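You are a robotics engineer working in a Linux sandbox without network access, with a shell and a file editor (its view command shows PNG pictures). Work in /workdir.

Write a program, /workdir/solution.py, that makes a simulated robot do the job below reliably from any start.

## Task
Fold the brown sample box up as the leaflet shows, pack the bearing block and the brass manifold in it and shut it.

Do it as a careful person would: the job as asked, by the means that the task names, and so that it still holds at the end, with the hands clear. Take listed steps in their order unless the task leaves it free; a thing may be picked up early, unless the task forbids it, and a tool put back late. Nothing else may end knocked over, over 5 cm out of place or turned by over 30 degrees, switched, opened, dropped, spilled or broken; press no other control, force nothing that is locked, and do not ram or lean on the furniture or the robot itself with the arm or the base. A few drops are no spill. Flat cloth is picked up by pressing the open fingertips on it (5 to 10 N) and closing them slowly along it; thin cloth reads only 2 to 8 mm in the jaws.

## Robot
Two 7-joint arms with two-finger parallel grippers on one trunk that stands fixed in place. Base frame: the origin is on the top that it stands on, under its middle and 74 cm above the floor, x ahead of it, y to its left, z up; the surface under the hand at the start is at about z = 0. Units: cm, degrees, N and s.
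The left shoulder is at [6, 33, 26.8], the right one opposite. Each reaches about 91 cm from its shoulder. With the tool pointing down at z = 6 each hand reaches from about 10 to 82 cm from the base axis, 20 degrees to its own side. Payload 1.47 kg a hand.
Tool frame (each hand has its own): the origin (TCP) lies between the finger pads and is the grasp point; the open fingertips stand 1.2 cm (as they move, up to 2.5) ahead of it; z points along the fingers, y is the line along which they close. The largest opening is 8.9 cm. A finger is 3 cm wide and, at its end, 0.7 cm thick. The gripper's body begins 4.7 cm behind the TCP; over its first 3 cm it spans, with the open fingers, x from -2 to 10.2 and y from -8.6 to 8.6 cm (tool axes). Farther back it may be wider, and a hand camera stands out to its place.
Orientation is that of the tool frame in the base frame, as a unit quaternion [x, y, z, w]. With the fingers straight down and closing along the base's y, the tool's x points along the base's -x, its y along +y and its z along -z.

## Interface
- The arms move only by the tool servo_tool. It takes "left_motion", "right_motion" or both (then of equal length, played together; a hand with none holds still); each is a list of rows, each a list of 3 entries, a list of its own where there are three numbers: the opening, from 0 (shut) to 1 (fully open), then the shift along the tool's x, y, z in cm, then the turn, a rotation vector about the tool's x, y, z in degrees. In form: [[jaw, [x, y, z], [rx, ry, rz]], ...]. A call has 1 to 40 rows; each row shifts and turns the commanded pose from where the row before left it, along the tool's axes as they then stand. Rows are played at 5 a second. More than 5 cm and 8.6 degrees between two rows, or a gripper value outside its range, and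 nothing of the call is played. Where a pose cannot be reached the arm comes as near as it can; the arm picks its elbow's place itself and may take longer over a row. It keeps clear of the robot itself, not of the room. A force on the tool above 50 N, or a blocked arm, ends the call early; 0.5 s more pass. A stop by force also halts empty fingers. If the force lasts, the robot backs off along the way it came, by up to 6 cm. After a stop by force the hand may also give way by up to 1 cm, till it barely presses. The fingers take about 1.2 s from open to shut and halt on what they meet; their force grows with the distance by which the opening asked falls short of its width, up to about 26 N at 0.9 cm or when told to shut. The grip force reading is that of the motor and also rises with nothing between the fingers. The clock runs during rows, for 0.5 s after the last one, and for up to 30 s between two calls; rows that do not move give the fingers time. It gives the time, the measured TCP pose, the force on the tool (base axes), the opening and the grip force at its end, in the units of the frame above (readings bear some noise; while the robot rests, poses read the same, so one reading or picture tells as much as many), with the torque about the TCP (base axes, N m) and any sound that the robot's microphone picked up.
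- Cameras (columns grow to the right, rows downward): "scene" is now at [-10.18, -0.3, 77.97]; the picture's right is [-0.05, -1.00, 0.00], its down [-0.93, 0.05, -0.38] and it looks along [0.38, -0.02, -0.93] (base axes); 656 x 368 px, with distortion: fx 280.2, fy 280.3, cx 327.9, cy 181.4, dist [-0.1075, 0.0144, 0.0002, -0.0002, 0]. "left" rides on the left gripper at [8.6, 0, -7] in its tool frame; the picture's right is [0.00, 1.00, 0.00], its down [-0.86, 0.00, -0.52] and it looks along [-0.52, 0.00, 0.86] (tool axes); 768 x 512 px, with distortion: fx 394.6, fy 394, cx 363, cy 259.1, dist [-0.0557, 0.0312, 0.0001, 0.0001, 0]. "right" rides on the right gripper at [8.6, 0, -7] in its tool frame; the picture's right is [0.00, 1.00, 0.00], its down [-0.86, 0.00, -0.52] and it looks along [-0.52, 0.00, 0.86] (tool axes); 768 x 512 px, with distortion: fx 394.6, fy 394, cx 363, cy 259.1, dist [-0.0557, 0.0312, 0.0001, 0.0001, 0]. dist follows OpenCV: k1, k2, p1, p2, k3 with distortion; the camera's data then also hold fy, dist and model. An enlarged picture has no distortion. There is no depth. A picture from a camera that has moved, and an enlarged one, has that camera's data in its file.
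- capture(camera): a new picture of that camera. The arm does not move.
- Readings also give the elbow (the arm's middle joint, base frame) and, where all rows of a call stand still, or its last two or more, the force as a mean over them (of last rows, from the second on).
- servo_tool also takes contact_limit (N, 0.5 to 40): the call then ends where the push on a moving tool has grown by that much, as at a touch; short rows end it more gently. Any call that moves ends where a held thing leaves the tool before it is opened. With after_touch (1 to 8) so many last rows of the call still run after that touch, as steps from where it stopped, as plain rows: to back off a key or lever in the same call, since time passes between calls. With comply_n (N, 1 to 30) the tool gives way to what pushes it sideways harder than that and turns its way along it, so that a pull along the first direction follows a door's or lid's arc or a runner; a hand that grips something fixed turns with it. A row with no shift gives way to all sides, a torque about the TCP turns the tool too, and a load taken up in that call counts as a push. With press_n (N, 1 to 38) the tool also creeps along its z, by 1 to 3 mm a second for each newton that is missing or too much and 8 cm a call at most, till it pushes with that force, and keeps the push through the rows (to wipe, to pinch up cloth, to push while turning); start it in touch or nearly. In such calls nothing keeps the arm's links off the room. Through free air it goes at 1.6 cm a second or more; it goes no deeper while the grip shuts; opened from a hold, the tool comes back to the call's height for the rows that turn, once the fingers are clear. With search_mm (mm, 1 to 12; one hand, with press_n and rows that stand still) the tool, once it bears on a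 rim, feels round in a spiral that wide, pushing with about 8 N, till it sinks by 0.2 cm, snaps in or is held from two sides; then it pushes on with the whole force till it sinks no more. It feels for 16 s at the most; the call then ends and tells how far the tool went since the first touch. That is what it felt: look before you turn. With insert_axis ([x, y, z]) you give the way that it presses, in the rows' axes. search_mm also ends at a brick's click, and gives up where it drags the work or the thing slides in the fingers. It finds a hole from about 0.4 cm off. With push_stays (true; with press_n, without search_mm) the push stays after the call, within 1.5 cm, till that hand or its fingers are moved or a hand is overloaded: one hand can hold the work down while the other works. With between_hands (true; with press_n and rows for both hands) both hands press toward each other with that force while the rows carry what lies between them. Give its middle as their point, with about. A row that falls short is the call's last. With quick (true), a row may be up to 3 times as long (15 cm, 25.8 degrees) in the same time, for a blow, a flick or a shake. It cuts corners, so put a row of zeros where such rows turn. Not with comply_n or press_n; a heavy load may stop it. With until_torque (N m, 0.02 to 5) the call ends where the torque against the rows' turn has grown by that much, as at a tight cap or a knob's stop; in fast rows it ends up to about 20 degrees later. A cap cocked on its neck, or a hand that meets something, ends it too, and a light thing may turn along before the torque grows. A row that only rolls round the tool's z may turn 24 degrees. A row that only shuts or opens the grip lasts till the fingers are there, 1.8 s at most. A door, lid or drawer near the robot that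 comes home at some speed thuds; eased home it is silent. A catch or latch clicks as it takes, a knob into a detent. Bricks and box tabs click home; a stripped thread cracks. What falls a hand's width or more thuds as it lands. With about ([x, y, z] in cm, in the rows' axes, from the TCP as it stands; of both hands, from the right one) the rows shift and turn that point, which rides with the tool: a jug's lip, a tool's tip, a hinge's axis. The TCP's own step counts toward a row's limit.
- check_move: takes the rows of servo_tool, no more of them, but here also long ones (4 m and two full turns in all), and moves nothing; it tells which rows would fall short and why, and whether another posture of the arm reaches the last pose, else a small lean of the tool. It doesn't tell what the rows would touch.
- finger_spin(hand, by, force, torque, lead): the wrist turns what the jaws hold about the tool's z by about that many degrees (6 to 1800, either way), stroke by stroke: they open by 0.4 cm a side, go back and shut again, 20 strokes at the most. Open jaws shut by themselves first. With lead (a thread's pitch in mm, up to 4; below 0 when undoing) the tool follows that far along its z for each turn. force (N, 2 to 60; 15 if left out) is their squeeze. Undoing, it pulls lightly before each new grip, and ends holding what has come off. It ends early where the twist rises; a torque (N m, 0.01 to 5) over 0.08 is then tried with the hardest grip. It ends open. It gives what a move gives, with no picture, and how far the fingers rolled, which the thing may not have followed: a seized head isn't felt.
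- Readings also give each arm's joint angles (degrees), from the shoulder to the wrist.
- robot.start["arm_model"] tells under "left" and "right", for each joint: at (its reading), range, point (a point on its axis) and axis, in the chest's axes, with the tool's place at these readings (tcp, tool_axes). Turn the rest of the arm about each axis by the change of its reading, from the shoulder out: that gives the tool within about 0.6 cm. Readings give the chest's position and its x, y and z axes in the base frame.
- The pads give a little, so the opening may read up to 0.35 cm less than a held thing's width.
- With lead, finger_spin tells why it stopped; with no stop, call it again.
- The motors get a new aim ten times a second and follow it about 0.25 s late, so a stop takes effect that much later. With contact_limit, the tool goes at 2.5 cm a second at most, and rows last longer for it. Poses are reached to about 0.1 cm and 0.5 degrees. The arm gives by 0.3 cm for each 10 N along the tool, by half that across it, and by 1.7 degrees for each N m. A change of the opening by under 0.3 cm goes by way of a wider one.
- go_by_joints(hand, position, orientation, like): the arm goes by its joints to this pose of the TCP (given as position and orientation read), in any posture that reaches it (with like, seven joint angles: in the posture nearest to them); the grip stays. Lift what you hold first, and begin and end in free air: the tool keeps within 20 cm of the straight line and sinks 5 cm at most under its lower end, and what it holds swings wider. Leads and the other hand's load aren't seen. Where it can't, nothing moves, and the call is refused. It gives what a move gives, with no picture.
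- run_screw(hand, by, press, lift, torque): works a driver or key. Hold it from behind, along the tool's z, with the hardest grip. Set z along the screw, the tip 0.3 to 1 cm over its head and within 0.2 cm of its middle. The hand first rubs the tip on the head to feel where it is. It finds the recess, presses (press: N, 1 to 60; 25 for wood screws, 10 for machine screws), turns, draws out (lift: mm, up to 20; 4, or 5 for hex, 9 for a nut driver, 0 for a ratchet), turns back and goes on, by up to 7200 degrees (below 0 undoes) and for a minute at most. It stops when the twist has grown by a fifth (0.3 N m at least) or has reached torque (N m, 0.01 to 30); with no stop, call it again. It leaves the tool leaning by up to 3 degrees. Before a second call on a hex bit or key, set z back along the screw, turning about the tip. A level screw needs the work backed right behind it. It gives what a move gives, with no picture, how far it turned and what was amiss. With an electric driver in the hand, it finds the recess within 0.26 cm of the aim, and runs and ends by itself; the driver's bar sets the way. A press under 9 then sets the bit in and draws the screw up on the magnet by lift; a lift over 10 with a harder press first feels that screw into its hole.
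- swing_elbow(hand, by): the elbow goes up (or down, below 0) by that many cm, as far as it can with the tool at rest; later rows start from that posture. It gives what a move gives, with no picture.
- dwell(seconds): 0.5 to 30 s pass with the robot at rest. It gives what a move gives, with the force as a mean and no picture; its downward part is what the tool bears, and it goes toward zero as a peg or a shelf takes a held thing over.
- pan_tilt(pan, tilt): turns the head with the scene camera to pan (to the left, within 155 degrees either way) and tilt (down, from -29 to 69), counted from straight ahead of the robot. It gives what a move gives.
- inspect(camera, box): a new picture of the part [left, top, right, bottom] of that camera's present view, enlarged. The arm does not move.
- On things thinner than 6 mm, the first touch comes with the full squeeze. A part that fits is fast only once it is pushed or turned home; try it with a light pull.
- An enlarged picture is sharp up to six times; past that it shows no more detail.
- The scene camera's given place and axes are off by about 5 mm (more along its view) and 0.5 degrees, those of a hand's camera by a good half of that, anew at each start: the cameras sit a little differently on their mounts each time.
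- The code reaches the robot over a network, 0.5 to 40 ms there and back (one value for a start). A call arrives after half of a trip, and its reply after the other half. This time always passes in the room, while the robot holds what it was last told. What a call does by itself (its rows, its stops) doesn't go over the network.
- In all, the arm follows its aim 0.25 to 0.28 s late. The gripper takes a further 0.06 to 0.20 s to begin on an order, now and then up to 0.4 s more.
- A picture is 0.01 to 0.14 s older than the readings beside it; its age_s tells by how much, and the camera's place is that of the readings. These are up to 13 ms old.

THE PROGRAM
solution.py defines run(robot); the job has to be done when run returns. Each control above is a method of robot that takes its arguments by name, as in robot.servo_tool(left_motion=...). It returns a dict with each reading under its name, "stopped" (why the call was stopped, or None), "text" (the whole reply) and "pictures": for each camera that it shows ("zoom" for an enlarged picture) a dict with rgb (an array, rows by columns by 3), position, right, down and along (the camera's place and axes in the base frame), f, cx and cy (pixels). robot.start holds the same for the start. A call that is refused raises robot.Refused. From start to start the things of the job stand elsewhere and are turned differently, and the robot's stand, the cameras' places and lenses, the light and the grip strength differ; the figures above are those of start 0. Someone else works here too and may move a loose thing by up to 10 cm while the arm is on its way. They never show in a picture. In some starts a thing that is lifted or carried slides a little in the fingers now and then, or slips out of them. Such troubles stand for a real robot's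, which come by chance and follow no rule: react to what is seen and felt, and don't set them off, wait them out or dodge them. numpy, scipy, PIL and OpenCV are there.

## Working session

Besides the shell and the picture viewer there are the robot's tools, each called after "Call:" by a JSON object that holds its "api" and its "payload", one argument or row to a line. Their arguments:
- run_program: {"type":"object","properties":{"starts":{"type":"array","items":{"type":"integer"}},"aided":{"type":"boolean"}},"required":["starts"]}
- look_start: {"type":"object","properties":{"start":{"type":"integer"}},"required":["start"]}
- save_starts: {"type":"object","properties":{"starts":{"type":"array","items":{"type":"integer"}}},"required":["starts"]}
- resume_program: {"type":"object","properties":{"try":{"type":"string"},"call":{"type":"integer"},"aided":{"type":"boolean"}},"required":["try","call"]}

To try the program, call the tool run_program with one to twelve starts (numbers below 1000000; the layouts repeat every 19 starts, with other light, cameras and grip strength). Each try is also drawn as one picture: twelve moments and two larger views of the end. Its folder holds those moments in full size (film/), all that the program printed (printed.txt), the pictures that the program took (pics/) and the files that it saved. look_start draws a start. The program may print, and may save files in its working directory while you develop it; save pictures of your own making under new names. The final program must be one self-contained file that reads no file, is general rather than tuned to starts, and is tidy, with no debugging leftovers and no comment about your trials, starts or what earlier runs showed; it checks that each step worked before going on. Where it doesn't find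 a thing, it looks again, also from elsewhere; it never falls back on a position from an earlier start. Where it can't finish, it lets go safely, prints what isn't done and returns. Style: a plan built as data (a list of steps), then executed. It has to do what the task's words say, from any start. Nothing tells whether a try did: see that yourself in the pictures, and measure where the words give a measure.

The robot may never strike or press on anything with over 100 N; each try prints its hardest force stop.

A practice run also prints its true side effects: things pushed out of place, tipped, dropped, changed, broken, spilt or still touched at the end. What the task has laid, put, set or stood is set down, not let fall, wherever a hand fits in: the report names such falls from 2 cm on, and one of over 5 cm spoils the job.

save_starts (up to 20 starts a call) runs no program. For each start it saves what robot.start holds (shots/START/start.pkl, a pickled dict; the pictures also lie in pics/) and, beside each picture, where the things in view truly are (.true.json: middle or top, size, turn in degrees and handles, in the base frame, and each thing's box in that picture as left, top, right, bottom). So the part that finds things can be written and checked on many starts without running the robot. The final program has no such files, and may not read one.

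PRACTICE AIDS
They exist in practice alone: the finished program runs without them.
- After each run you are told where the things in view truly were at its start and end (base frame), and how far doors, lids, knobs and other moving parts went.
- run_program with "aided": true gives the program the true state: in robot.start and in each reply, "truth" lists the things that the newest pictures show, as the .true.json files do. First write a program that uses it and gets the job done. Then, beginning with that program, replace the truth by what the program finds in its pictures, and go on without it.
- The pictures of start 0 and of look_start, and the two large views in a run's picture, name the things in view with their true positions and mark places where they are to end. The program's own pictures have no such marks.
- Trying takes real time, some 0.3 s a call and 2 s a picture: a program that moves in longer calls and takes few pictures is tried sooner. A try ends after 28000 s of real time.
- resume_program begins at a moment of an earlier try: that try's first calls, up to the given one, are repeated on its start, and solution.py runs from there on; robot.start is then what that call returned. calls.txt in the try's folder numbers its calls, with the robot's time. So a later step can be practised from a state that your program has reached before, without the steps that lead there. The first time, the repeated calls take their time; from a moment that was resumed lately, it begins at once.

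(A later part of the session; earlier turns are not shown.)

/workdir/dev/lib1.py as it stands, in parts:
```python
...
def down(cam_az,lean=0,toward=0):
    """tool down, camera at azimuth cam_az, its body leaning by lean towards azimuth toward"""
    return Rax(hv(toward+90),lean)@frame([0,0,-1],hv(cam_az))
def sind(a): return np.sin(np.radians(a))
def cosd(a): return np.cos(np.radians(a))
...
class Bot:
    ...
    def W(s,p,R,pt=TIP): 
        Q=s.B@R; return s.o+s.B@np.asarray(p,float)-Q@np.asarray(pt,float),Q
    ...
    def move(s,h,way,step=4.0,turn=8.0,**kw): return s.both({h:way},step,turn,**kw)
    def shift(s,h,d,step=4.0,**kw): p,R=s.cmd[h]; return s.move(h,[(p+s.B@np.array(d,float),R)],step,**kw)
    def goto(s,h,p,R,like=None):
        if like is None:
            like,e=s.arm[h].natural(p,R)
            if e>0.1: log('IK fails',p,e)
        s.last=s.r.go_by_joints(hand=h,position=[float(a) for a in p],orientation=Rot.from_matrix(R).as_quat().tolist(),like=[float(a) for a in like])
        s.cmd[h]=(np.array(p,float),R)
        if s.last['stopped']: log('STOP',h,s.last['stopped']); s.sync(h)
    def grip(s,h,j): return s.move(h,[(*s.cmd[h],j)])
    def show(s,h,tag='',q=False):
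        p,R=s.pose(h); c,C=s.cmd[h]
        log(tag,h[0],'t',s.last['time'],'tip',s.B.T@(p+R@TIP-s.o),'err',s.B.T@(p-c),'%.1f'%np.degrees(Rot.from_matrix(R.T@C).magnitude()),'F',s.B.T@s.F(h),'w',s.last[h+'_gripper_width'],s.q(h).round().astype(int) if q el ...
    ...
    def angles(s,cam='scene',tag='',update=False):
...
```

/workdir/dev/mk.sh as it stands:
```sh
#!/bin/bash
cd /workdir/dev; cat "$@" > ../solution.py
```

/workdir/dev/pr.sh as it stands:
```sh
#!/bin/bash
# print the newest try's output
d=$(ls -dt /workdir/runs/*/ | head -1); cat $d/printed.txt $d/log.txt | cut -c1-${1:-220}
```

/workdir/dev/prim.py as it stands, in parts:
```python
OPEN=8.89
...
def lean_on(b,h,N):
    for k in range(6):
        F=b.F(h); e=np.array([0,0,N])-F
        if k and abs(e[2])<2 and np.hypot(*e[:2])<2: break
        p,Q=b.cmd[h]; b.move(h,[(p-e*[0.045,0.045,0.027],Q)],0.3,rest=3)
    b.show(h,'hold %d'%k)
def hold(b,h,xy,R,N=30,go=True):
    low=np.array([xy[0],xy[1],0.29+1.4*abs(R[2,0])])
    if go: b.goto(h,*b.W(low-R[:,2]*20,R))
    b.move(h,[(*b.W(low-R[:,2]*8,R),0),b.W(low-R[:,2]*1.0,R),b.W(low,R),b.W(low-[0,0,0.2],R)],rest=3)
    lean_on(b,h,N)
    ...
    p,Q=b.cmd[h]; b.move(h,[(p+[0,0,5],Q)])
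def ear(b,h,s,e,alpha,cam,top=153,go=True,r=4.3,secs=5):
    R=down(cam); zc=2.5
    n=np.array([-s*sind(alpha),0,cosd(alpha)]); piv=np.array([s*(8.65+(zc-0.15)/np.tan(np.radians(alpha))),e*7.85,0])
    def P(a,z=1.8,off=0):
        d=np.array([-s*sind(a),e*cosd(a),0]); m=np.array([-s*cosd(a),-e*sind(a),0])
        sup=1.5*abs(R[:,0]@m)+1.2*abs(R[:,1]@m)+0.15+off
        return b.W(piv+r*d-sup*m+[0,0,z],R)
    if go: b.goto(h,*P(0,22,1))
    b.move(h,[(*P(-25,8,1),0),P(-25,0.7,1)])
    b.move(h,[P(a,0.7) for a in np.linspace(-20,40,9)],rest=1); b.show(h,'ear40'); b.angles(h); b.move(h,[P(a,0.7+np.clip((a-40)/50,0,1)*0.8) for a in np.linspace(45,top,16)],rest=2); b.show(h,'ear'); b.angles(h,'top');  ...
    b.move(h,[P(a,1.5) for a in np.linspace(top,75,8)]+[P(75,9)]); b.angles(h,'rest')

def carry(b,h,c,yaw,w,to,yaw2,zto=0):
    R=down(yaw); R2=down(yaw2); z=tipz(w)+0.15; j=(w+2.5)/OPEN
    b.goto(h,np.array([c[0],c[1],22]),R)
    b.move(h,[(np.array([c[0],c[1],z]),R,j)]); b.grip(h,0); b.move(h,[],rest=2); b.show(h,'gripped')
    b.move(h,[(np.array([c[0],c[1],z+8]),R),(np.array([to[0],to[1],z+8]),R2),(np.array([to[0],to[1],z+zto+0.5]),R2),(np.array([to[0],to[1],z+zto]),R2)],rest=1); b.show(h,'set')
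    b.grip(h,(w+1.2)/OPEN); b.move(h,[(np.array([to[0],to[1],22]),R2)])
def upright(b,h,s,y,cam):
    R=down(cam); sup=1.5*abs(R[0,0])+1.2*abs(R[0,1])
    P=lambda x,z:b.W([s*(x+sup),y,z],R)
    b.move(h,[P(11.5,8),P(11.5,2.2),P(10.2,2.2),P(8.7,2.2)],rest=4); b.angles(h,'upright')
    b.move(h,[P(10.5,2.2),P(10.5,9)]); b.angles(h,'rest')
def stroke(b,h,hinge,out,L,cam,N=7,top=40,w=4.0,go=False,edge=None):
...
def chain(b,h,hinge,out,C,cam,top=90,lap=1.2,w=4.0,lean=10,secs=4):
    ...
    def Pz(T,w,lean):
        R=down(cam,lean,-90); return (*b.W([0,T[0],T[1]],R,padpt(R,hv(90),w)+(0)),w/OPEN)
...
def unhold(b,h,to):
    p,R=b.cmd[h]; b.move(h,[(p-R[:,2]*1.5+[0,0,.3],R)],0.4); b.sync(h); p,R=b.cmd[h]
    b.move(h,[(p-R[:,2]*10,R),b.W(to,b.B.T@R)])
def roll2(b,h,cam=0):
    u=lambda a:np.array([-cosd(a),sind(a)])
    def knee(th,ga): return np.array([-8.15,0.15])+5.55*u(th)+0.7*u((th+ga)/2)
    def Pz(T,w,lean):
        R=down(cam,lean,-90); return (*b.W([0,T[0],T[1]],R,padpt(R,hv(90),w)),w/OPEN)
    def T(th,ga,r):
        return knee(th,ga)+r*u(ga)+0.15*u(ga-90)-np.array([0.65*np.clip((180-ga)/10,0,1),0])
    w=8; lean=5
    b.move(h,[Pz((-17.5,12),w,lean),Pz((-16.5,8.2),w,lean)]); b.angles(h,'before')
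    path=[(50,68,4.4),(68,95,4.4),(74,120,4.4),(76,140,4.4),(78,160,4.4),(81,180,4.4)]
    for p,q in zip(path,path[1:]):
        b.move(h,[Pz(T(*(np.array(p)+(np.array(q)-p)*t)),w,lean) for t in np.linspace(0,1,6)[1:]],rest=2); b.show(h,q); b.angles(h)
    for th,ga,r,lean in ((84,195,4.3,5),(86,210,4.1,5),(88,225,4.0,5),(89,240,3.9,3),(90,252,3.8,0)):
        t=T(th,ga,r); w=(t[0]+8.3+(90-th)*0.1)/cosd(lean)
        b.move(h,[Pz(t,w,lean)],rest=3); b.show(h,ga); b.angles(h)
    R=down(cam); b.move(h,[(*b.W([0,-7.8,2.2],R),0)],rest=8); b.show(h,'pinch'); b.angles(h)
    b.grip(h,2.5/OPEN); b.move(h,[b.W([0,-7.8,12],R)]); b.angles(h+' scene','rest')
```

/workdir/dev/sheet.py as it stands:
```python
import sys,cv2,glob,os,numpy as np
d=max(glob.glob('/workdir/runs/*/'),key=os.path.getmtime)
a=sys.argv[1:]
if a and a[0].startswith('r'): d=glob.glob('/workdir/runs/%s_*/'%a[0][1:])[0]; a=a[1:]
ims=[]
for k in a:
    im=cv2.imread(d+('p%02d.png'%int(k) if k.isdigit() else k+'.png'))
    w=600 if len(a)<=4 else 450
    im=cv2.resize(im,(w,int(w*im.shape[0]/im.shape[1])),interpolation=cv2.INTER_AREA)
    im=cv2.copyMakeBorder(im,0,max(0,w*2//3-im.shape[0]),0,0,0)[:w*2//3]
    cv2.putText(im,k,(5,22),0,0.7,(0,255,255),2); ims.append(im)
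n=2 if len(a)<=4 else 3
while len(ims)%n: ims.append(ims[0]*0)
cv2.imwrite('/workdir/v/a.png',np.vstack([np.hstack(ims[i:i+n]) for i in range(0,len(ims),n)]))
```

```bash
cd /workdir/dev; sed -n 80,98p ../runs/033*/calls.txt; python3 - <<'E'
s=open('prim.py').read()
a=s.index("def ear("); e=s.index("def carry(")
s=s[:a]+'''def ear(b,h,s,e,alpha,cam,top=150,go=False,r=4.0,secs=5,lean=22):
    piv=np.array([s*8.8,e*7.85,0])
    def P(a,z,off=0):
        R=down(cam,lean*np.clip((95-a)/55,0,1),90-90*s)
        d=np.array([-s*sind(a),e*cosd(a),0]); m=np.array([-s*cosd(a),-e*sind(a),0])
        sup=1.5*abs(R[:,0]@m)+(0.75+0.45*np.clip((a-40)/55,0,1))*abs(R[:,1]@m)+0.15+off
        return b.W(piv+r*d-sup*m+[0,0,z],R)
    if go: b.goto(h,*P(-20,20,1))
    b.move(h,[(*P(-20,8,0.7),0),P(-20,0.9,0.7)])
    b.move(h,[P(a,0.9) for a in np.linspace(-20,40,9)],rest=1); b.show(h,'ear40'); b.angles(h)
    b.move(h,[P(a,0.9+np.clip((a-40)/50,0,1)*0.7) for a in np.linspace(45,top,16)],rest=2); b.show(h,'ear'); b.angles(h,'top'); b.last=b.r.dwell(seconds=secs)
    b.move(h,[P(a,1.6) for a in np.linspace(top,95,6)]+[P(95,1.6,1),P(95,9,1)]); b.angles(h,'rest')

'''+s[e:]
open('prim.py','w').write(s)
E
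cat > e9.py <<'E'
def run(robot):
    b=Bot(robot); h='left'; b.angles(h,update=True); R=down(80)
    ear(b,h,-1,1,84,80); b.angles(h,update=True)
    ear(b,h,1,1,84,80); b.angles('scene')
    b.move(h,[b.W([0,14,14],R)])
    unhold(b,'right',[0,-14,14]); h='right'
    hold(b,'left',(0,5),down(0,18,90),N=15); b.angles('right',update=True)
    ear(b,h,-1,-1,82,-90,go=True); b.angles(h,update=True)
    ear(b,h,1,-1,82,-90)
    upright(b,h,1,-4,-90); upright(b,h,-1,-4,-90); b.angles('scene')
E
./mk.sh lib1.py kin0.py prim.py e9.py
```

```text
80 125.6 s servo_tool
81 126.9 s servo_tool
82 128.2 s servo_tool
83 128.2 s capture
84 129.3 s servo_tool
85 131.8 s servo_tool
86 131.8 s capture
87 136.0 s servo_tool
88 136.0 s capture
89 141.6 s dwell
90 144.8 s servo_tool
91 144.8 s capture
92 144.9 s capture
93 147.2 s servo_tool
94 149.7 s servo_tool
95 149.7 s capture
96 151.5 s servo_tool
97 151.5 s capture
98 151.6 s capture
```

Call:
{"api": "resume_program", "payload": {
  "try": "033_start13",
  "call": 82,
  "aided": true
}}

```text
start 13: the program crashed; ended at 130 s after 4 calls; force stops 0; side effects: sb box is still touched; picture: runs/034_start13/film.png
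truly, at the start (base frame, cm): brown sample box middle [15.6, -2.5, 0.2], turned 7.0 degrees; bearing block middle [56.1, -35.2, 0.9], turned -60.0 degrees; brown sample box inside top [15.6, -2.4, 0.3], turned 7.0 degrees; brass manifold middle [26.1, 29.0, 0.9], turned -147.0 degrees; leaflet middle [44.9, 3.0, 13.3], turned -92.0 degrees; brown sample box right back ear middle [25.6, 9.5, 0.2], turned to 0.0 degrees (shut 90.0, open 0.0); stapler arm middle [39.5, -30.9, 4.1], turned to -0.0 degrees (shut 0.0, open 9.0); brown sample box right side middle [26.9, -1.1, 0.2], turned to -0.0 degrees (shut 90.0, open 0.0); brown sample box right front ear middle [28.2, -11.8, 0.2], turned to -0.0 degrees (shut 90.0, open 0.0); brown sample box right lid wing middle [23.1, 20.2, 0.2], turned to 0.0 degrees (shut 90.0, open 0.0); stapler middle [39.5, -31.0, 1.6], turned 77.0 degrees; brown sample box back wall middle [14.2, 8.3, 0.2], turned to -0.0 degrees (shut 90.0, open 0.0); brown sample box inner wall middle [17.7, -19.5, 0.2], turned to -0.0 degrees (shut 90.0, open 0.0); brown sample box wall top middle [17.3, -16.5, 0.2], turned to -0.0 degrees (shut 90.0, open 0.0); brown sample box front wall middle [16.9, -13.4, 0.2], turned to -0.0 degrees (shut 90.0, open 0.0); brown sample box lid middle [12.9, 18.6, 0.2], turned to 0.0 degrees (shut 90.0, open 0.0)
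truly, at the end (base frame, cm): brown sample box middle [26.9, -2.8, 0.2], turned 4.0 degrees; bearing block middle [56.1, -35.2, 0.9], turned -60.0 degrees; brown sample box inside top [26.9, -2.6, 0.3], turned 4.0 degrees; brass manifold middle [27.0, 45.9, 0.9], turned -120.0 degrees; brown sample box left back ear middle [16.7, 7.2, 2.9], turned to -10.5 degrees (shut 90.0, open 0.0); brown sample box front wall middle [27.6, -13.7, 0.2], turned to 0.1 degrees (shut 90.0, open 0.0); brown sample box wall top middle [27.8, -16.8, 0.2], turned to -0.0 degrees (shut 90.0, open 0.0); brown sample box right side middle [35.7, -2.2, 2.9], turned to 86.1 degrees (shut 90.0, open 0.0); brown sample box right front ear middle [37.0, -12.8, 2.9], turned to -11.3 degrees (shut 90.0, open 0.0); brown sample box left front ear middle [18.2, -14.1, 2.9], turned to -10.5 degrees (shut 90.0, open 0.0); brown sample box left side middle [18.0, -3.4, 2.9], turned to 85.5 degrees (shut 90.0, open 0.0); brown sample box inner wall middle [28.1, -19.8, 0.2], turned to -0.0 degrees (shut 90.0, open 0.0); brown sample box left lid wing middle [15.1, 18.1, 0.2], turned to 0.0 degrees (shut 90.0, open 0.0); brown sample box back wall middle [26.1, 8.1, 0.2], turned to 0.0 degrees (shut 90.0, open 0.0); brown sample box lid middle [25.4, 18.5, 0.2], turned to -0.1 degrees (shut 90.0, open 0.0); brown sample box right back ear middle [35.5, 8.5, 2.9], turned to -11.3 degrees (shut 90.0, open 0.0)
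truly, parts that move: brown sample box right back ear turns from 90 (shut) to 0 (open) degrees: 0 at the start, -26.5 to 0.2 on the way, -11.3 at the end; stapler arm turns from 0 (shut) to 9 (open) degrees: -0 at the start, -0 to -0 on the way, -0 at the end; brown sample box right side turns from 90 (shut) to 0 (open) degrees: -0 at the start, -0 to 145.9 on the way, 86.1 at the end; brown sample box right front ear turns from 90 (shut) to 0 (open) degrees: -0 at the start, -26.6 to -0 on the way, -11.3 at the end; brown sample box right lid wing turns from 90 (shut) to 0 (open) degrees: 0 at the start, 0 to 0.1 on the way, 0 at the end; brown sample box back wall turns from 90 (shut) to 0 (open) degrees: -0 at the start, -0 to 0.1 on the way, 0 at the end; brown sample box inner wall turns from 90 (shut) to 0 (open) degrees: -0 at the start, -0 to -0 on the way, -0 at the end; brown sample box wall top turns from 90 (shut) to 0 (open) degrees: -0 at the start, -0 to -0 on the way, -0 at the end
Traceback (most recent call last):
  File "solution.py", line 303, in run
    ear(b,h,-1,1,84,80); b.angles(h,update=True)
    ~~~^^^^^^^^^^^^^^^^
  File "solution.py", line 208, in ear
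    b.move(h,[(*P(-20,8,0.7),0),P(-20,0.9,0.7)])
    ~~~~~~^^^^^^^^^^^^^^^^^^^^^^^^^^^^^^^^^^^^^^
  File "solution.py", line 68, in move
    def move(s,h,way,step=4.0,turn=8.0,**kw): return s.both({h:way},step,turn,**kw)
                                                     ~~~~~~^^^^^^^^^^^^^^^^^^^^^^^^
  File "solution.py", line 61, in both
    s.angles(' '.join(list(rows)+['scene'])); raise RuntimeError('abort')
                                              ^^^^^^^^^^^^^^^^^^^^^^^^^^^
RuntimeError: abort
```

```bash
cd /workdir/dev; sed -i 's#cat $d/printed.txt $d/log.txt#(tail -n 3 $d/printed.txt; cat $d/log.txt)#' pr.sh; ./pr.sh 170
```

```text
    s.angles(' '.join(list(rows)+['scene'])); raise RuntimeError('abort')
                                              ^^^^^^^^^^^^^^^^^^^^^^^^^^^
RuntimeError: abort
  [1]  ([26.9, -2.8, 0.2], 4.0, 0) lbe=-10.5 rs=86.1 rfe=-11.3 lfe=-10.5 ls=85.5 rbe=-11.3
   >> left hand out of reach, approached as far as the arm can: row 5 (row 5: the arm would meet the robot's body; short by 2.2 cm and 0.0 degrees)
ABORT l t 130.4 tip [-12.26  10.96   3.06] err [0. 0. 0.] 0.0 F [-0.16  0.61 -0.3 ] w 0.0 [ 37 -28  61 170   5  28 174]
  [3]  ([26.9, -2.8, 0.2], 4.0, 0) 
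```

```bash
cd /workdir/dev; python3 - <<'E'
s=open('prim.py').read()
s=s.replace("R=down(cam,lean*np.clip((95-a)/55,0,1),90-90*s)","R=down(cam,np.interp(a,[40,90,140],[lean,0,-8]),90-90*s)")
s=s.replace("(0.75+0.45*np.clip((a-40)/55,0,1))","np.interp(a,[40,90,140],[0.75,1.2,0.8])")
open('prim.py','w').write(s)
E
cat > e9.py <<'E'
def run(robot):
    b=Bot(robot); h='left'; b.angles(h,update=True); R=down(80)
    ear(b,h,-1,1,84,15,lean=5); b.angles(h,update=True)
    ear(b,h,1,1,84,70,lean=20); b.angles('scene')
    b.move(h,[b.W([0,14,14],R)])
    unhold(b,'right',[0,-14,14]); h='right'
    hold(b,'left',(0,5),down(0,18,90),N=15); b.angles('right',update=True)
    ear(b,h,-1,-1,82,-15,lean=5); b.angles(h,update=True)
    ear(b,h,1,-1,82,-70,lean=20)
    upright(b,h,1,-4,-90); upright(b,h,-1,-4,-90); b.angles('scene')
E
./mk.sh lib1.py kin0.py prim.py e9.py
```

```text
(no output)
```

Call:
{"api": "resume_program", "payload": {
  "try": "033_start13",
  "call": 82,
  "aided": true
}}

```text
start 13: the program ran to its end; ended at 222 s after 54 calls; force stops 0; side effects: sb box is still touched; picture: runs/035_start13/film.png
truly, at the start (base frame, cm): brown sample box middle [15.6, -2.5, 0.2], turned 7.0 degrees; bearing block middle [56.1, -35.2, 0.9], turned -60.0 degrees; brown sample box inside top [15.6, -2.4, 0.3], turned 7.0 degrees; brass manifold middle [26.1, 29.0, 0.9], turned -147.0 degrees; leaflet middle [44.9, 3.0, 13.3], turned -92.0 degrees; brown sample box right back ear middle [25.6, 9.5, 0.2], turned to 0.0 degrees (shut 90.0, open 0.0); stapler arm middle [39.5, -30.9, 4.1], turned to -0.0 degrees (shut 0.0, open 9.0); brown sample box right side middle [26.9, -1.1, 0.2], turned to -0.0 degrees (shut 90.0, open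 0.0); brown sample box right front ear middle [28.2, -11.8, 0.2], turned to -0.0 degrees (shut 90.0, open 0.0); brown sample box right lid wing middle [23.1, 20.2, 0.2], turned to 0.0 degrees (shut 90.0, open 0.0); stapler middle [39.5, -31.0, 1.6], turned 77.0 degrees; brown sample box back wall middle [14.2, 8.3, 0.2], turned to -0.0 degrees (shut 90.0, open 0.0); brown sample box inner wall middle [17.7, -19.5, 0.2], turned to -0.0 degrees (shut 90.0, open 0.0); brown sample box wall top middle [17.3, -16.5, 0.2], turned to -0.0 degrees (shut 90.0, open 0.0); brown sample box front wall middle [16.9, -13.4, 0.2], turned to -0.0 degrees (shut 90.0, open 0.0); brown sample box lid middle [12.9, 18.6, 0.2], turned to 0.0 degrees (shut 90.0, open 0.0)
truly, at the end (base frame, cm): brown sample box middle [27.1, -3.4, 0.2], turned 1.0 degrees; bearing block middle [56.1, -35.2, 0.9], turned -60.0 degrees; brown sample box inside top [27.1, -3.2, 0.3], turned 1.0 degrees; brass manifold middle [27.0, 45.9, 0.9], turned -120.0 degrees; brown sample box back wall middle [26.9, 7.5, 0.2], turned to 0.1 degrees (shut 90.0, open 0.0); brown sample box right back ear middle [32.8, 4.6, 3.1], turned to 88.4 degrees (shut 90.0, open 0.0); brown sample box left back ear middle [21.1, 4.3, 3.1], turned to 90.2 degrees (shut 90.0, open 0.0); brown sample box left side middle [18.3, -3.6, 2.9], turned to 86.2 degrees (shut 90.0, open 0.0); brown sample box right side middle [35.9, -3.2, 2.9], turned to 86.8 degrees (shut 90.0, open 0.0); brown sample box left front ear middle [21.4, -11.5, 3.1], turned to 87.4 degrees (shut 90.0, open 0.0); brown sample box right front ear middle [33.2, -11.2, 3.1], turned to 88.7 degrees (shut 90.0, open 0.0); brown sample box lid middle [26.7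, 17.9, 0.2], turned to -0.1 degrees (shut 90.0, open 0.0); brown sample box front wall middle [27.4, -14.3, 0.2], turned to 0.4 degrees (shut 90.0, open 0.0); brown sample box right lid wing middle [37.0, 18.5, 0.2], turned to 0.0 degrees (shut 90.0, open 0.0); brown sample box wall top middle [27.4, -17.4, 0.2], turned to -0.0 degrees (shut 90.0, open 0.0); brown sample box left lid wing middle [16.3, 18.0, 0.2], turned to 0.1 degrees (shut 90.0, open 0.0)
truly, parts that move: brown sample box right back ear turns from 90 (shut) to 0 (open) degrees: 0 at the start, -11.3 to 151.3 on the way, 88.4 at the end; stapler arm turns from 0 (shut) to 9 (open) degrees: -0 at the start, -0 to -0 on the way, -0 at the end; brown sample box right side turns from 90 (shut) to 0 (open) degrees: -0 at the start, -0 to 91.9 on the way, 86.8 at the end; brown sample box right front ear turns from 90 (shut) to 0 (open) degrees: -0 at the start, -11.3 to 151.3 on the way, 88.7 at the end; brown sample box right lid wing turns from 90 (shut) to 0 (open) degrees: 0 at the start, 0 to 0.1 on the way, 0 at the end; brown sample box back wall turns from 90 (shut) to 0 (open) degrees: -0 at the start, -0.8 to 0.2 on the way, 0.1 at the end; brown sample box inner wall turns from 90 (shut) to 0 (open) degrees: -0 at the start, -0 to -0 on the way, -0 at the end; brown sample box wall top turns from 90 (shut) to 0 (open) degrees: -0 at the start, -0 to -0 on the way, -0 at the end
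```

```bash
cd /workdir/dev; ./pr.sh 170
```

```text
  [1]  ([26.9, -2.8, 0.2], 4.0, 0) lbe=-10.5 rs=86.1 rfe=-11.3 lfe=-10.5 ls=85.5 rbe=-11.3
ear40 l t 133.6 tip [-7.58 12.1   0.88] err [-0.11  0.14 -0.02] 0.4 F [-4.11  1.49  3.8 ] w 0.0 
  [2]  ([26.9, -2.8, 0.2], 4.0, 0) lbe=32.7 bw=-0.8 ls=94.6 l=0.6
ear l t 137.7 tip [-5.25  5.37  1.56] err [-0.    0.08 -0.04] 0.1 F [ 0.95  0.64 -0.2 ] w 0.0 
  [3] top ([27.3, -3.2, 0.2], 1.0, 0) lbe=154 fw=1 ls=80.9 bw=0.2 l=-0.3
  [4] rest ([27.3, -3.2, 0.2], 1.0, 0) lbe=90.3 ls=80
  [5]  ([27.3, -3.2, 0.2], 1.0, 0) 
ear40 l t 152.1 tip [ 7.59 12.13  0.92] err [0.   0.08 0.02] 0.3 F [1.3  0.08 0.1 ] w 0.0 
  [6]  ([27.2, -3.1, 0.2], 1.0, 0) rbe=35.9
ear l t 156.2 tip [5.69 5.06 1.6 ] err [-0.06  0.06  0.  ] 0.5 F [-0.79  0.71  0.4 ] w 0.0 
  [7] top ([27.2, -3.1, 0.2], 1.0, 0) rbe=151.3 rs=81.7
  [8] rest ([27.2, -3.1, 0.2], 1.0, 0) rbe=88.5 rs=80.8
  [9]  ([27.2, -3.1, 0.2], 1.0, 0) 
hold 3 l t 177.8 tip [0.11 4.95 0.29] err [ 0.22 -0.21  0.54] 0.7 F [-1.29  0.52 13.9 ] w 0.0 
  [10]  ([27.1, -3.4, 0.2], 1.0, 0) fw=0.4
ear40 r t 183.8 tip [ -7.48 -11.9    0.9 ] err [-0.02  0.06 -0.  ] 0.2 F [ 0.58 -1.31  0.2 ] w 0.01 
  [11]  ([27.1, -3.4, 0.2], 1.0, 0) lfe=40.2 ls=91.9
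ear r t 187.9 tip [-5.3  -5.16  1.61] err [-0.05  0.12  0.01] 0.2 F [ 1.09 -0.62  0.2 ] w 0.01 
  [12] top ([27.1, -3.4, 0.2], 1.0, 0) lfe=149.2 ls=82
  [13] rest ([27.1, -3.4, 0.2], 1.0, 0) lfe=87.5 ls=81.3
  [14]  ([27.1, -3.4, 0.2], 1.0, 0) 
ear40 r t 200.9 tip [  7.65 -11.99   0.9 ] err [ 0.06  0.04 -0.  ] 0.4 F [ 0.79 -0.71  0.3 ] w 0.01 
  [15]  ([27.1, -3.4, 0.2], 1.0, 0) rfe=36.7 rs=84.8
ear r t 205.1 tip [ 5.79 -4.91  1.56] err [ 0.03  0.07 -0.04] 0.2 F [-0.7  -0.19  0.6 ] w 0.01 
  [16] top ([27.1, -3.4, 0.2], 1.0, 0) rfe=151.3 rs=81.2
  [17] rest ([27.1, -3.4, 0.2], 1.0, 0) rfe=88.7 rs=80.7
  [18] upright ([27.1, -3.4, 0.2], 1.0, 0) rs=91.9
  [19] rest ([27.1, -3.4, 0.2], 1.0, 0) rs=86.8
  [20] upright ([27.1, -3.4, 0.2], 1.0, 0) ls=91.9
  [21] rest ([27.1, -3.4, 0.2], 1.0, 0) ls=86.2
  [22]  ([27.1, -3.4, 0.2], 1.0, 0) 
```

```bash
cd /workdir/dev; tail -n 3 ../runs/035*/calls.txt; tail -n 6 ../runs/027*/solution.py
cat > e9.py <<'E'
def run(robot):
    b=Bot(robot); h='right'; b.angles(h,update=True); lean_on(b,'left',30)
    b.move(h,[b.W([0,-19,12],down(0,6,-90))])
    stroke(b,h,(0,-14.05),-90,5.55,90,N=12,top=45)
    chain(b,h,(0,-8.15),-90,10.7,90,top=102)
    roll2(b,h)
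E
./mk.sh lib1.py kin0.py prim.py e9.py
```

```text
134 221.6 s servo_tool
135 221.6 s capture
136 221.7 s capture
    b=Bot(robot); h='right'; b.angles('right',update=True)
    p,R=b.cmd['left']; b.move('left',[(p-[0,0,0.3],R)],rest=3); b.show('left')
    b.move(h,[b.W([-5,-14,10],down(-45)),b.W([0,-19,6],down(0,6,-90))])
    stroke(b,h,(0,-14.05),-90,5.55,90,N=12,top=45)
    chain(b,h,(0,-8.15),-90,10.9,90)
    rollover(b,h)
```

Call:
{"api": "resume_program", "payload": {
  "try": "035_start13",
  "call": 135,
  "aided": true
}}

```text
start 13: the program ran to its end; ended at 278 s after 50 calls; force stops 0; side effects: sb box is still touched; sb box inner is still touched; picture: runs/036_start13/film.png
truly, at the start (base frame, cm): brown sample box middle [15.6, -2.5, 0.2], turned 7.0 degrees; bearing block middle [56.1, -35.2, 0.9], turned -60.0 degrees; brown sample box inside top [15.6, -2.4, 0.3], turned 7.0 degrees; brass manifold middle [26.1, 29.0, 0.9], turned -147.0 degrees; leaflet middle [44.9, 3.0, 13.3], turned -92.0 degrees; brown sample box right back ear middle [25.6, 9.5, 0.2], turned to 0.0 degrees (shut 90.0, open 0.0); stapler arm middle [39.5, -30.9, 4.1], turned to -0.0 degrees (shut 0.0, open 9.0); brown sample box right side middle [26.9, -1.1, 0.2], turned to -0.0 degrees (shut 90.0, open 0.0); brown sample box right front ear middle [28.2, -11.8, 0.2], turned to -0.0 degrees (shut 90.0, open 0.0); brown sample box right lid wing middle [23.1, 20.2, 0.2], turned to 0.0 degrees (shut 90.0, open 0.0); stapler middle [39.5, -31.0, 1.6], turned 77.0 degrees; brown sample box back wall middle [14.2, 8.3, 0.2], turned to -0.0 degrees (shut 90.0, open 0.0); brown sample box inner wall middle [17.7, -19.5, 0.2], turned to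 -0.0 degrees (shut 90.0, open 0.0); brown sample box wall top middle [17.3, -16.5, 0.2], turned to -0.0 degrees (shut 90.0, open 0.0); brown sample box front wall middle [16.9, -13.4, 0.2], turned to -0.0 degrees (shut 90.0, open 0.0); brown sample box lid middle [12.9, 18.6, 0.2], turned to 0.0 degrees (shut 90.0, open 0.0)
truly, at the end (base frame, cm): brown sample box middle [26.9, -3.3, 0.2], turned 1.0 degrees; bearing block middle [56.1, -35.2, 0.9], turned -60.0 degrees; brown sample box inside top [26.9, -3.2, 0.3], turned 1.0 degrees; brass manifold middle [27.0, 45.9, 0.9], turned -120.0 degrees; brown sample box inner wall middle [27.1, -12.6, 6.0], turned to 39.0 degrees (shut 90.0, open 0.0); brown sample box back wall middle [26.8, 7.6, 0.2], turned to 0.0 degrees (shut 90.0, open 0.0); brown sample box right back ear middle [32.7, 4.7, 3.1], turned to 88.3 degrees (shut 90.0, open 0.0); brown sample box wall top middle [27.1, -15.1, 4.5], turned to 67.5 degrees (shut 90.0, open 0.0); brown sample box left back ear middle [20.9, 4.4, 3.1], turned to 90.1 degrees (shut 90.0, open 0.0); brown sample box front wall middle [27.1, -13.4, 2.2], turned to 46.4 degrees (shut 90.0, open 0.0); brown sample box right front ear middle [32.9, -11.1, 3.1], turned to 88.6 degrees (shut 90.0, open 0.0); brown sample box left front ear middle [21.2, -11.4, 3.1], turned to 87.5 degrees (shut 90.0, open 0.0); brown sample box right side middle [35.7, -3.2, 2.9], turned to 86.8 degrees (shut 90.0, open 0.0); brown sample box left side middle [18.1, -3.5, 2.9], turned to 86.2 degrees (shut 90.0, open 0.0); brown sample box lid middle [26.6, 18.0, 0.2], turned to -0.0 degrees (shut 90.0, open 0.0); brown sample box left lid wing middle [16.3, 18.2, 0.2], turned to 0.1 degrees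 (shut 90.0, open 0.0)
truly, parts that move: brown sample box right back ear turns from 90 (shut) to 0 (open) degrees: 0 at the start, -11.3 to 151.3 on the way, 88.3 at the end; stapler arm turns from 0 (shut) to 9 (open) degrees: -0 at the start, -0 to -0 on the way, -0 at the end; brown sample box right side turns from 90 (shut) to 0 (open) degrees: -0 at the start, -0 to 91.9 on the way, 86.8 at the end; brown sample box right front ear turns from 90 (shut) to 0 (open) degrees: -0 at the start, -11.3 to 151.3 on the way, 88.6 at the end; brown sample box right lid wing turns from 90 (shut) to 0 (open) degrees: 0 at the start, 0 to 0.1 on the way, 0 at the end; brown sample box back wall turns from 90 (shut) to 0 (open) degrees: -0 at the start, -0.8 to 0.3 on the way, 0 at the end; brown sample box inner wall turns from 90 (shut) to 0 (open) degrees: -0 at the start, -0 to 62.2 on the way, 39 at the end; brown sample box wall top turns from 90 (shut) to 0 (open) degrees: -0 at the start, -0 to 98.1 on the way, 67.5 at the end
```

```bash
cd /workdir/dev; ./pr.sh 170
```

```text
  [1]  ([27.1, -3.4, 0.2], 1.0, 0) rbe=88.4 lbe=90.2 ls=86.2 rs=86.8 lfe=87.4 rfe=88.7 fw=0.4
hold 3 l t 225.8 tip [0.38 5.12 0.28] err [ 0.16 -0.22  1.03] 0.6 F [ 0.42  1.39 28.6 ] w 0.01 
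   touch [5.47 0.07] 7.556956707739093
   push [5.39 0.05] 11.282571789473668
   lift [3.84 3.87] [-2.77 -9.65  5.2 ]
  [2] lifted ([27.1, -3.3, 0.1], 1.0, 0) iw=24.8 wt=19 fw=-0.1
  [3] released ([27.1, -3.3, 0.1], 1.0, 0) iw=7.6 wt=4.7
at r t 240.0 tip [ -0.02 -17.18   0.35] err [-0.01 -0.38 -0.02] 1.0 F [ -1.21 -12.18   4.1 ] w 4.35 
30 r t 242.3 tip [ -0.03 -15.42   4.52] err [-0.02 -0.12  0.  ] 0.6 F [-1.98 -4.67  1.  ] w 4.16 
  [4]  ([27.1, -3.3, 0.1], 1.0, 0) iw=23.2 wt=18.6 fw=8.6
60 r t 244.7 tip [ -0.03 -11.32   8.52] err [-0.01  0.06  0.07] 0.4 F [-0.35 -2.99  1.4 ] w 4.11 
  [5]  ([27.1, -3.3, 0.1], 1.0, 0) iw=24.5 wt=23.2 fw=37.3
102 r t 247.0 tip [ 0.06 -3.74  9.74] err [0.07 0.06 0.09] 0.3 F [-0.21 -0.7   1.9 ] w 4.05 
  [6]  ([27.1, -3.3, 0.1], 1.0, 0) iw=19.1 wt=18.4 fw=89.2 lfe=89.5 rfe=89.5
  [7] rest ([27.1, -3.3, 0.1], 1.0, 0) iw=10.5 wt=9 fw=47.6 lfe=87.5 rfe=88.7
  [8] before ([27.1, -3.3, 0.1], 1.0, 0) iw=9 wt=7.4 fw=42.6
(68, 95, 4.4) r t 256.4 tip [  0.05 -14.54   9.18] err [0.05 0.11 0.05] 0.4 F [-0.49  0.61 -0.4 ] w 8.06 
  [9]  ([27.1, -3.3, 0.1], 1.0, 0) iw=12.9 wt=11.8 fw=70.2
(74, 120, 4.4) r t 258.4 tip [  0.07 -11.94   8.95] err [0.08 0.13 0.14] 0.3 F [-0.8   0.21  4.  ] w 8.07 
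  [10]  ([27.1, -3.3, 0.1], 1.0, 0) iw=17.9 wt=16.9 fw=79.6 lfe=88.3
(76, 140, 4.4) r t 260.3 tip [  0.11 -10.42   8.17] err [0.11 0.12 0.28] 0.5 F [-2.19  0.84  4.7 ] w 8.15 
  [11]  ([27.1, -3.3, 0.1], 1.0, 0) iw=23.4 wt=22.3 fw=84.8 lfe=89
(78, 160, 4.4) r t 262.3 tip [ 0.06 -9.31  6.82] err [0.06 0.11 0.24] 0.5 F [-0.61 -0.29  4.2 ] w 8.15 
  [12]  ([27.1, -3.3, 0.1], 1.0, 0) wt=26 iw=24.6 fw=90.5 lfe=90.7 rfe=90.1
(81, 180, 4.4) r t 264.2 tip [ 0.11 -7.92  5.3 ] err [0.11 0.14 0.24] 0.4 F [ 0.29 -0.61  3.7 ] w 8.29 
  [13]  ([27.1, -3.3, 0.1], 1.0, 0) wt=41.3 iw=25.4 rfe=90.9 lfe=91.6
195 r t 266.2 tip [ 0.05 -6.22  5.07] err [0.06 0.21 0.31] 0.3 F [-0.5  -0.19  4.5 ] w 5.16 
  [14]  ([27.1, -3.3, 0.1], 1.0, 0) iw=23 wt=60.2 fw=88.1 lfe=90.2 rfe=89.4
210 r t 268.1 tip [ 0.13 -6.38  4.13] err [0.12 0.12 0.3 ] 0.1 F [ 0.3  -0.11  6.1 ] w 4.69 
  [15]  ([27.1, -3.3, 0.1], 1.0, 0) wt=76.1 iw=23.5 fw=89.6 rfe=92.3 lfe=93.6 rs=87.8 ls=87.4
225 r t 270.0 tip [ 0.12 -6.55  3.52] err [0.12 0.1  0.48] 0.4 F [-1.55 -2.67 11.4 ] w 4.28 
  [16]  ([27.1, -3.3, 0.1], 1.0, 0) wt=97.7 iw=25.6 rfe=91.5 lfe=91.5 rs=90.3 ls=90.3
240 r t 271.3 tip [ 0.14 -6.86  3.11] err [0.14 0.11 0.59] 0.6 F [-0.71 -6.19 17.1 ] w 3.65 
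  [17]  ([27.2, -3.3, 0.1], 1.0, 0) iw=60.4 rfe=90.9 lfe=90.8
252 r t 272.7 tip [ 0.15 -6.89  3.06] err [0.15 0.34 0.77] 0.3 F [-3.43 -1.84 20.1 ] w 3.65 
  [18]  ([27.2, -3.3, 0.1], 1.0, 0) rfe=90 lfe=89.9
pinch r t 275.1 tip [ 0.16 -6.97  3.04] err [0.16 0.81 0.84] 0.7 F [-2.42 10.34 17.5 ] w 3.56 
  [19]  ([27.2, -3.3, 0.1], 1.0, 0) iw=62.1 fw=88.9 rfe=89.6
   >> stopped in row 3 (right hand): the held thing left the tool; the commanded pose is now the measured one
  [21] rest ([26.9, -3.3, 0.2], 1.0, 0) iw=39 wt=67.5 fw=46.4 rfe=88.6 lfe=87.5 rs=86.8 ls=86.2
```

```bash
cd /workdir/dev; sed -n 150,175p ../runs/036*/calls.txt | tr '\n' ';'; python3 - <<'E'
s=open('prim.py').read()
a=s.index("    for th,ga,r,lean in ((84,195"); 
s=s[:a]+'''    for t,lean in (((-3.15,4.4),5),((-3.6,3.2),5),((-4.3,2.4),4),((-5.2,2.25),3),((-6.0,2.35),2),((-6.8,2.45),0)):
        w=(t[0]+8.4)/cosd(lean)
        b.move(h,[Pz(np.array(t),w,lean)],rest=3); b.show(h,t); b.angles(h)
    R=down(cam); b.move(h,[(*b.W([0,-7.8,2.45],R),0)],rest=8); b.show(h,'pinch'); b.angles(h)
    b.shift(h,[0,0,-0.5],0.25,rest=2); b.show(h,'press'); b.angles(h)
    b.grip(h,2.5/OPEN); b.move(h,[b.W([0,-7.8,12],R)]); b.angles(h+' scene','rest')
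'''
open('prim.py','w').write(s)
E
cat > e9.py <<'E'
def run(robot):
    b=Bot(robot); h='right'; b.angles(h,update=True)
    roll2(b,h)
E
./mk.sh lib1.py kin0.py prim.py e9.py
```

```text
150 242.3 s capture;151 244.7 s servo_tool;152 244.7 s capture;153 247.0 s servo_tool;154 247.0 s capture;155 251.6 s dwell;156 253.3 s servo_tool;157 253.3 s capture;158 254.4 s servo_tool;159 254.4 s capture;160 256.4 s servo_tool;161 256.4 s capture;162 258.4 s servo_tool;163 258.4 s capture;164 260.3 s servo_tool;165 260.3 s capture;166 262.3 s servo_tool;167 262.3 s capture;168 264.2 s servo_tool;169 264.3 s capture;170 266.2 s servo_tool;171 266.2 s capture;172 268.1 s servo_tool;173 268.1 s capture;174 270.0 s servo_tool;175 270.0 s capture;
```

Call:
{"api": "resume_program", "payload": {
  "try": "036_start13",
  "call": 156,
  "aided": true
}}

```text
start 13: the program ran to its end; ended at 282 s after 33 calls; force stops 0; side effects: sb box is still touched; picture: runs/037_start13/film.png
truly, at the start (base frame, cm): brown sample box middle [15.6, -2.5, 0.2], turned 7.0 degrees; bearing block middle [56.1, -35.2, 0.9], turned -60.0 degrees; brown sample box inside top [15.6, -2.4, 0.3], turned 7.0 degrees; brass manifold middle [26.1, 29.0, 0.9], turned -147.0 degrees; leaflet middle [44.9, 3.0, 13.3], turned -92.0 degrees; brown sample box right back ear middle [25.6, 9.5, 0.2], turned to 0.0 degrees (shut 90.0, open 0.0); stapler arm middle [39.5, -30.9, 4.1], turned to -0.0 degrees (shut 0.0, open 9.0); brown sample box right side middle [26.9, -1.1, 0.2], turned to -0.0 degrees (shut 90.0, open 0.0); brown sample box right front ear middle [28.2, -11.8, 0.2], turned to -0.0 degrees (shut 90.0, open 0.0); brown sample box right lid wing middle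 [23.1, 20.2, 0.2], turned to 0.0 degrees (shut 90.0, open 0.0); stapler middle [39.5, -31.0, 1.6], turned 77.0 degrees; brown sample box back wall middle [14.2, 8.3, 0.2], turned to -0.0 degrees (shut 90.0, open 0.0); brown sample box inner wall middle [17.7, -19.5, 0.2], turned to -0.0 degrees (shut 90.0, open 0.0); brown sample box wall top middle [17.3, -16.5, 0.2], turned to -0.0 degrees (shut 90.0, open 0.0); brown sample box front wall middle [16.9, -13.4, 0.2], turned to -0.0 degrees (shut 90.0, open 0.0); brown sample box lid middle [12.9, 18.6, 0.2], turned to 0.0 degrees (shut 90.0, open 0.0)
truly, at the end (base frame, cm): brown sample box middle [27.2, -3.6, 0.2], turned 1.0 degrees; brown sample box inside top [27.1, -3.5, 0.3], turned 1.0 degrees; brass manifold middle [27.0, 45.9, 0.9], turned -120.0 degrees; brown sample box back wall middle [26.9, 7.3, 0.2], turned to 0.0 degrees (shut 90.0, open 0.0); brown sample box right back ear middle [32.9, 4.4, 3.1], turned to 88.2 degrees (shut 90.0, open 0.0); brown sample box left back ear middle [21.1, 4.1, 3.1], turned to 90.0 degrees (shut 90.0, open 0.0); brown sample box inner wall middle [27.3, -12.8, 6.7], turned to 34.7 degrees (shut 90.0, open 0.0); brown sample box wall top middle [27.4, -15.1, 4.8], turned to 57.3 degrees (shut 90.0, open 0.0); brown sample box right side middle [36.0, -3.5, 2.9], turned to 86.8 degrees (shut 90.0, open 0.0); brown sample box left side middle [18.3, -3.8, 2.9], turned to 86.2 degrees (shut 90.0, open 0.0); brown sample box front wall middle [27.4, -13.5, 2.3], turned to 52.0 degrees (shut 90.0, open 0.0); brown sample box left front ear middle [21.4, -11.7, 3.1], turned to 87.5 degrees (shut 90.0, open 0.0); brown sample box right front ear middle [33.2, -11.4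, 3.1], turned to 88.7 degrees (shut 90.0, open 0.0); brown sample box lid middle [26.7, 17.7, 0.2], turned to -0.0 degrees (shut 90.0, open 0.0); brown sample box left lid wing middle [16.4, 17.8, 0.2], turned to 0.1 degrees (shut 90.0, open 0.0); brown sample box lid flap middle [26.5, 27.6, 0.2], turned to 0.0 degrees (shut 90.0, open 0.0)
truly, parts that move: brown sample box right back ear turns from 90 (shut) to 0 (open) degrees: 0 at the start, 0 to 88.4 on the way, 88.2 at the end; stapler arm turns from 0 (shut) to 9 (open) degrees: -0 at the start, -0 to -0 on the way, -0 at the end; brown sample box right side turns from 90 (shut) to 0 (open) degrees: -0 at the start, -0 to 90.4 on the way, 86.8 at the end; brown sample box right front ear turns from 90 (shut) to 0 (open) degrees: -0 at the start, -0 to 93.7 on the way, 88.7 at the end; brown sample box right lid wing turns from 90 (shut) to 0 (open) degrees: 0 at the start, 0 to 0 on the way, 0 at the end; brown sample box back wall turns from 90 (shut) to 0 (open) degrees: -0 at the start, -0 to 0.3 on the way, 0 at the end; brown sample box inner wall turns from 90 (shut) to 0 (open) degrees: -0 at the start, -0 to 62.2 on the way, 34.7 at the end; brown sample box wall top turns from 90 (shut) to 0 (open) degrees: -0 at the start, -0 to 98.4 on the way, 57.3 at the end
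```

```bash
cd /workdir/dev; ./pr.sh 170
```

```text
  [1]  ([27.1, -3.3, 0.1], 1.0, 0) iw=10.5 wt=9 rbe=88.4 lbe=90.2 fw=47.6 rs=86.7 lfe=87.5 rfe=88.7 ls=86.1
  [2] before ([27.1, -3.3, 0.1], 1.0, 0) iw=9.5 wt=7.9 fw=44.4
(68, 95, 4.4) r t 256.6 tip [  0.01 -14.66   9.08] err [ 0.    0.   -0.05] 0.2 F [ 0.07 -1.7   0.  ] w 8.05 
  [3]  ([27.1, -3.3, 0.1], 1.0, 0) iw=11.6 wt=10.6 fw=73.7
(74, 120, 4.4) r t 258.6 tip [  0.04 -12.16   8.82] err [ 0.03 -0.07  0.01] 0.2 F [ 0.6  -0.21  0.6 ] w 8.05 
  [4]  ([27.1, -3.3, 0.1], 1.0, 0) iw=13.6 wt=12.7 fw=85 lfe=89
(76, 140, 4.4) r t 260.5 tip [  0.05 -10.65   7.97] err [ 0.04 -0.09  0.08] 0.2 F [-0.31 -0.49  0.9 ] w 8.05 
  [5]  ([27.1, -3.3, 0.1], 1.0, 0) iw=17.6 wt=17.3 fw=90.4 lfe=90.2 rfe=90
(78, 160, 4.4) r t 262.5 tip [ 0.04 -9.44  6.78] err [ 0.03 -0.01  0.2 ] 0.3 F [0.1 0.1 4.2] w 8.15 
  [6]  ([27.1, -3.3, 0.1], 1.0, 0) wt=25.7 iw=24.6 lfe=90.7
(81, 180, 4.4) r t 264.5 tip [ 0.08 -8.    5.24] err [0.07 0.06 0.18] 0.3 F [-0.19  0.6   4.6 ] w 8.24 
  [7]  ([27.1, -3.3, 0.1], 1.0, 0) wt=41.6 iw=25.4 lfe=91.6 rfe=90.8
(-3.15, 4.4) r t 266.4 tip [ 0.04 -5.86  4.13] err [ 0.03 -0.08  0.2 ] 0.4 F [-0.96 -3.58  6.1 ] w 5.53 
  [8]  ([27.1, -3.3, 0.1], 1.0, 0) iw=23.8 wt=69.5 lfe=94.8 rfe=93.7 rs=87.2 ls=86.8
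(-3.6, 3.2) r t 268.3 tip [ 0.06 -6.07  3.07] err [ 0.06 -0.05  0.25] 0.7 F [-2.04 -2.26  7.1 ] w 5.18 
  [9]  ([27.1, -3.3, 0.1], 1.0, 0) wt=90.1 iw=25.8 lfe=93.7 rs=89.3 ls=89.3
(-4.3, 2.4) r t 270.3 tip [ 0.07 -6.37  2.51] err [ 0.07 -0.01  0.33] 0.4 F [-1.64 -2.47 11.3 ] w 4.61 
  [10]  ([27.2, -3.3, 0.1], 1.0, 0) wt=98 iw=42.3 lfe=91.9 rfe=92 rs=90.4 ls=90.5
(-5.2, 2.25) r t 271.7 tip [ 0.09 -6.72  2.52] err [0.07 0.09 0.36] 0.5 F [ 1.38 -1.02  7.7 ] w 3.87 
  [11]  ([27.2, -3.3, 0.1], 1.0, 0) wt=98.4 iw=59.3 lfe=90.8 rfe=90.8
(-6.0, 2.35) r t 273.5 tip [ 0.09 -6.83  2.75] err [0.08 0.34 0.41] 0.6 F [-2.32  4.54 10.2 ] w 3.6 
  [12]  ([27.2, -3.3, 0.1], 1.0, 0) iw=60.6 fw=89.7 lfe=89.6 rfe=89.6
(-6.8, 2.45) r t 274.9 tip [ 0.09 -7.08  3.14] err [0.08 0.5  0.64] 0.8 F [-1.49  6.33 13.3 ] w 3.14 
  [13]  ([27.2, -3.3, 0.1], 1.0, 0) wt=97.9 iw=61.7 fw=89 l=-0.4
pinch r t 277.3 tip [ 0.1  -7.12  3.18] err [0.09 0.65 0.73] 0.9 F [-6.04  9.01 17.4 ] w 3.07 
  [14]  ([27.2, -3.4, 0.1], 1.0, 0) iw=62.1
press r t 278.6 tip [ 0.11 -7.09  3.09] err [0.1  0.69 1.14] 0.8 F [-5.28  6.69 27.5 ] w 3.15 
  [15]  ([27.2, -3.4, 0.1], 1.0, 0) 
   >> stopped in row 1 (right hand): the held thing left the tool; the commanded pose is now the measured one
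  [17] rest ([27.2, -3.6, 0.2], 1.0, 0) iw=34.7 wt=57.3 rs=86.8 ls=86.2 fw=52 lfe=87.5 rfe=88.7 l=-0
```

```bash
cd /workdir/dev; python3 sheet.py 9 11 13 15; ls ../runs/037*/
```

```text
calls.txt
film
film.png
log.txt
p01.pkl
p01.png
p02.pkl
p02.png
p03.pkl
p03.png
p04.pkl
p04.png
p05.pkl
p05.png
p06.pkl
p06.png
p07.pkl
p07.png
p08.pkl
p08.png
p09.pkl
p09.png
p10.pkl
p10.png
p11.pkl
p11.png
p12.pkl
p12.png
p13.pkl
p13.png
p14.pkl
p14.png
p15.pkl
p15.png
p16.pkl
p16.png
p17.pkl
p17.png
pics
printed.txt
solution.py
```

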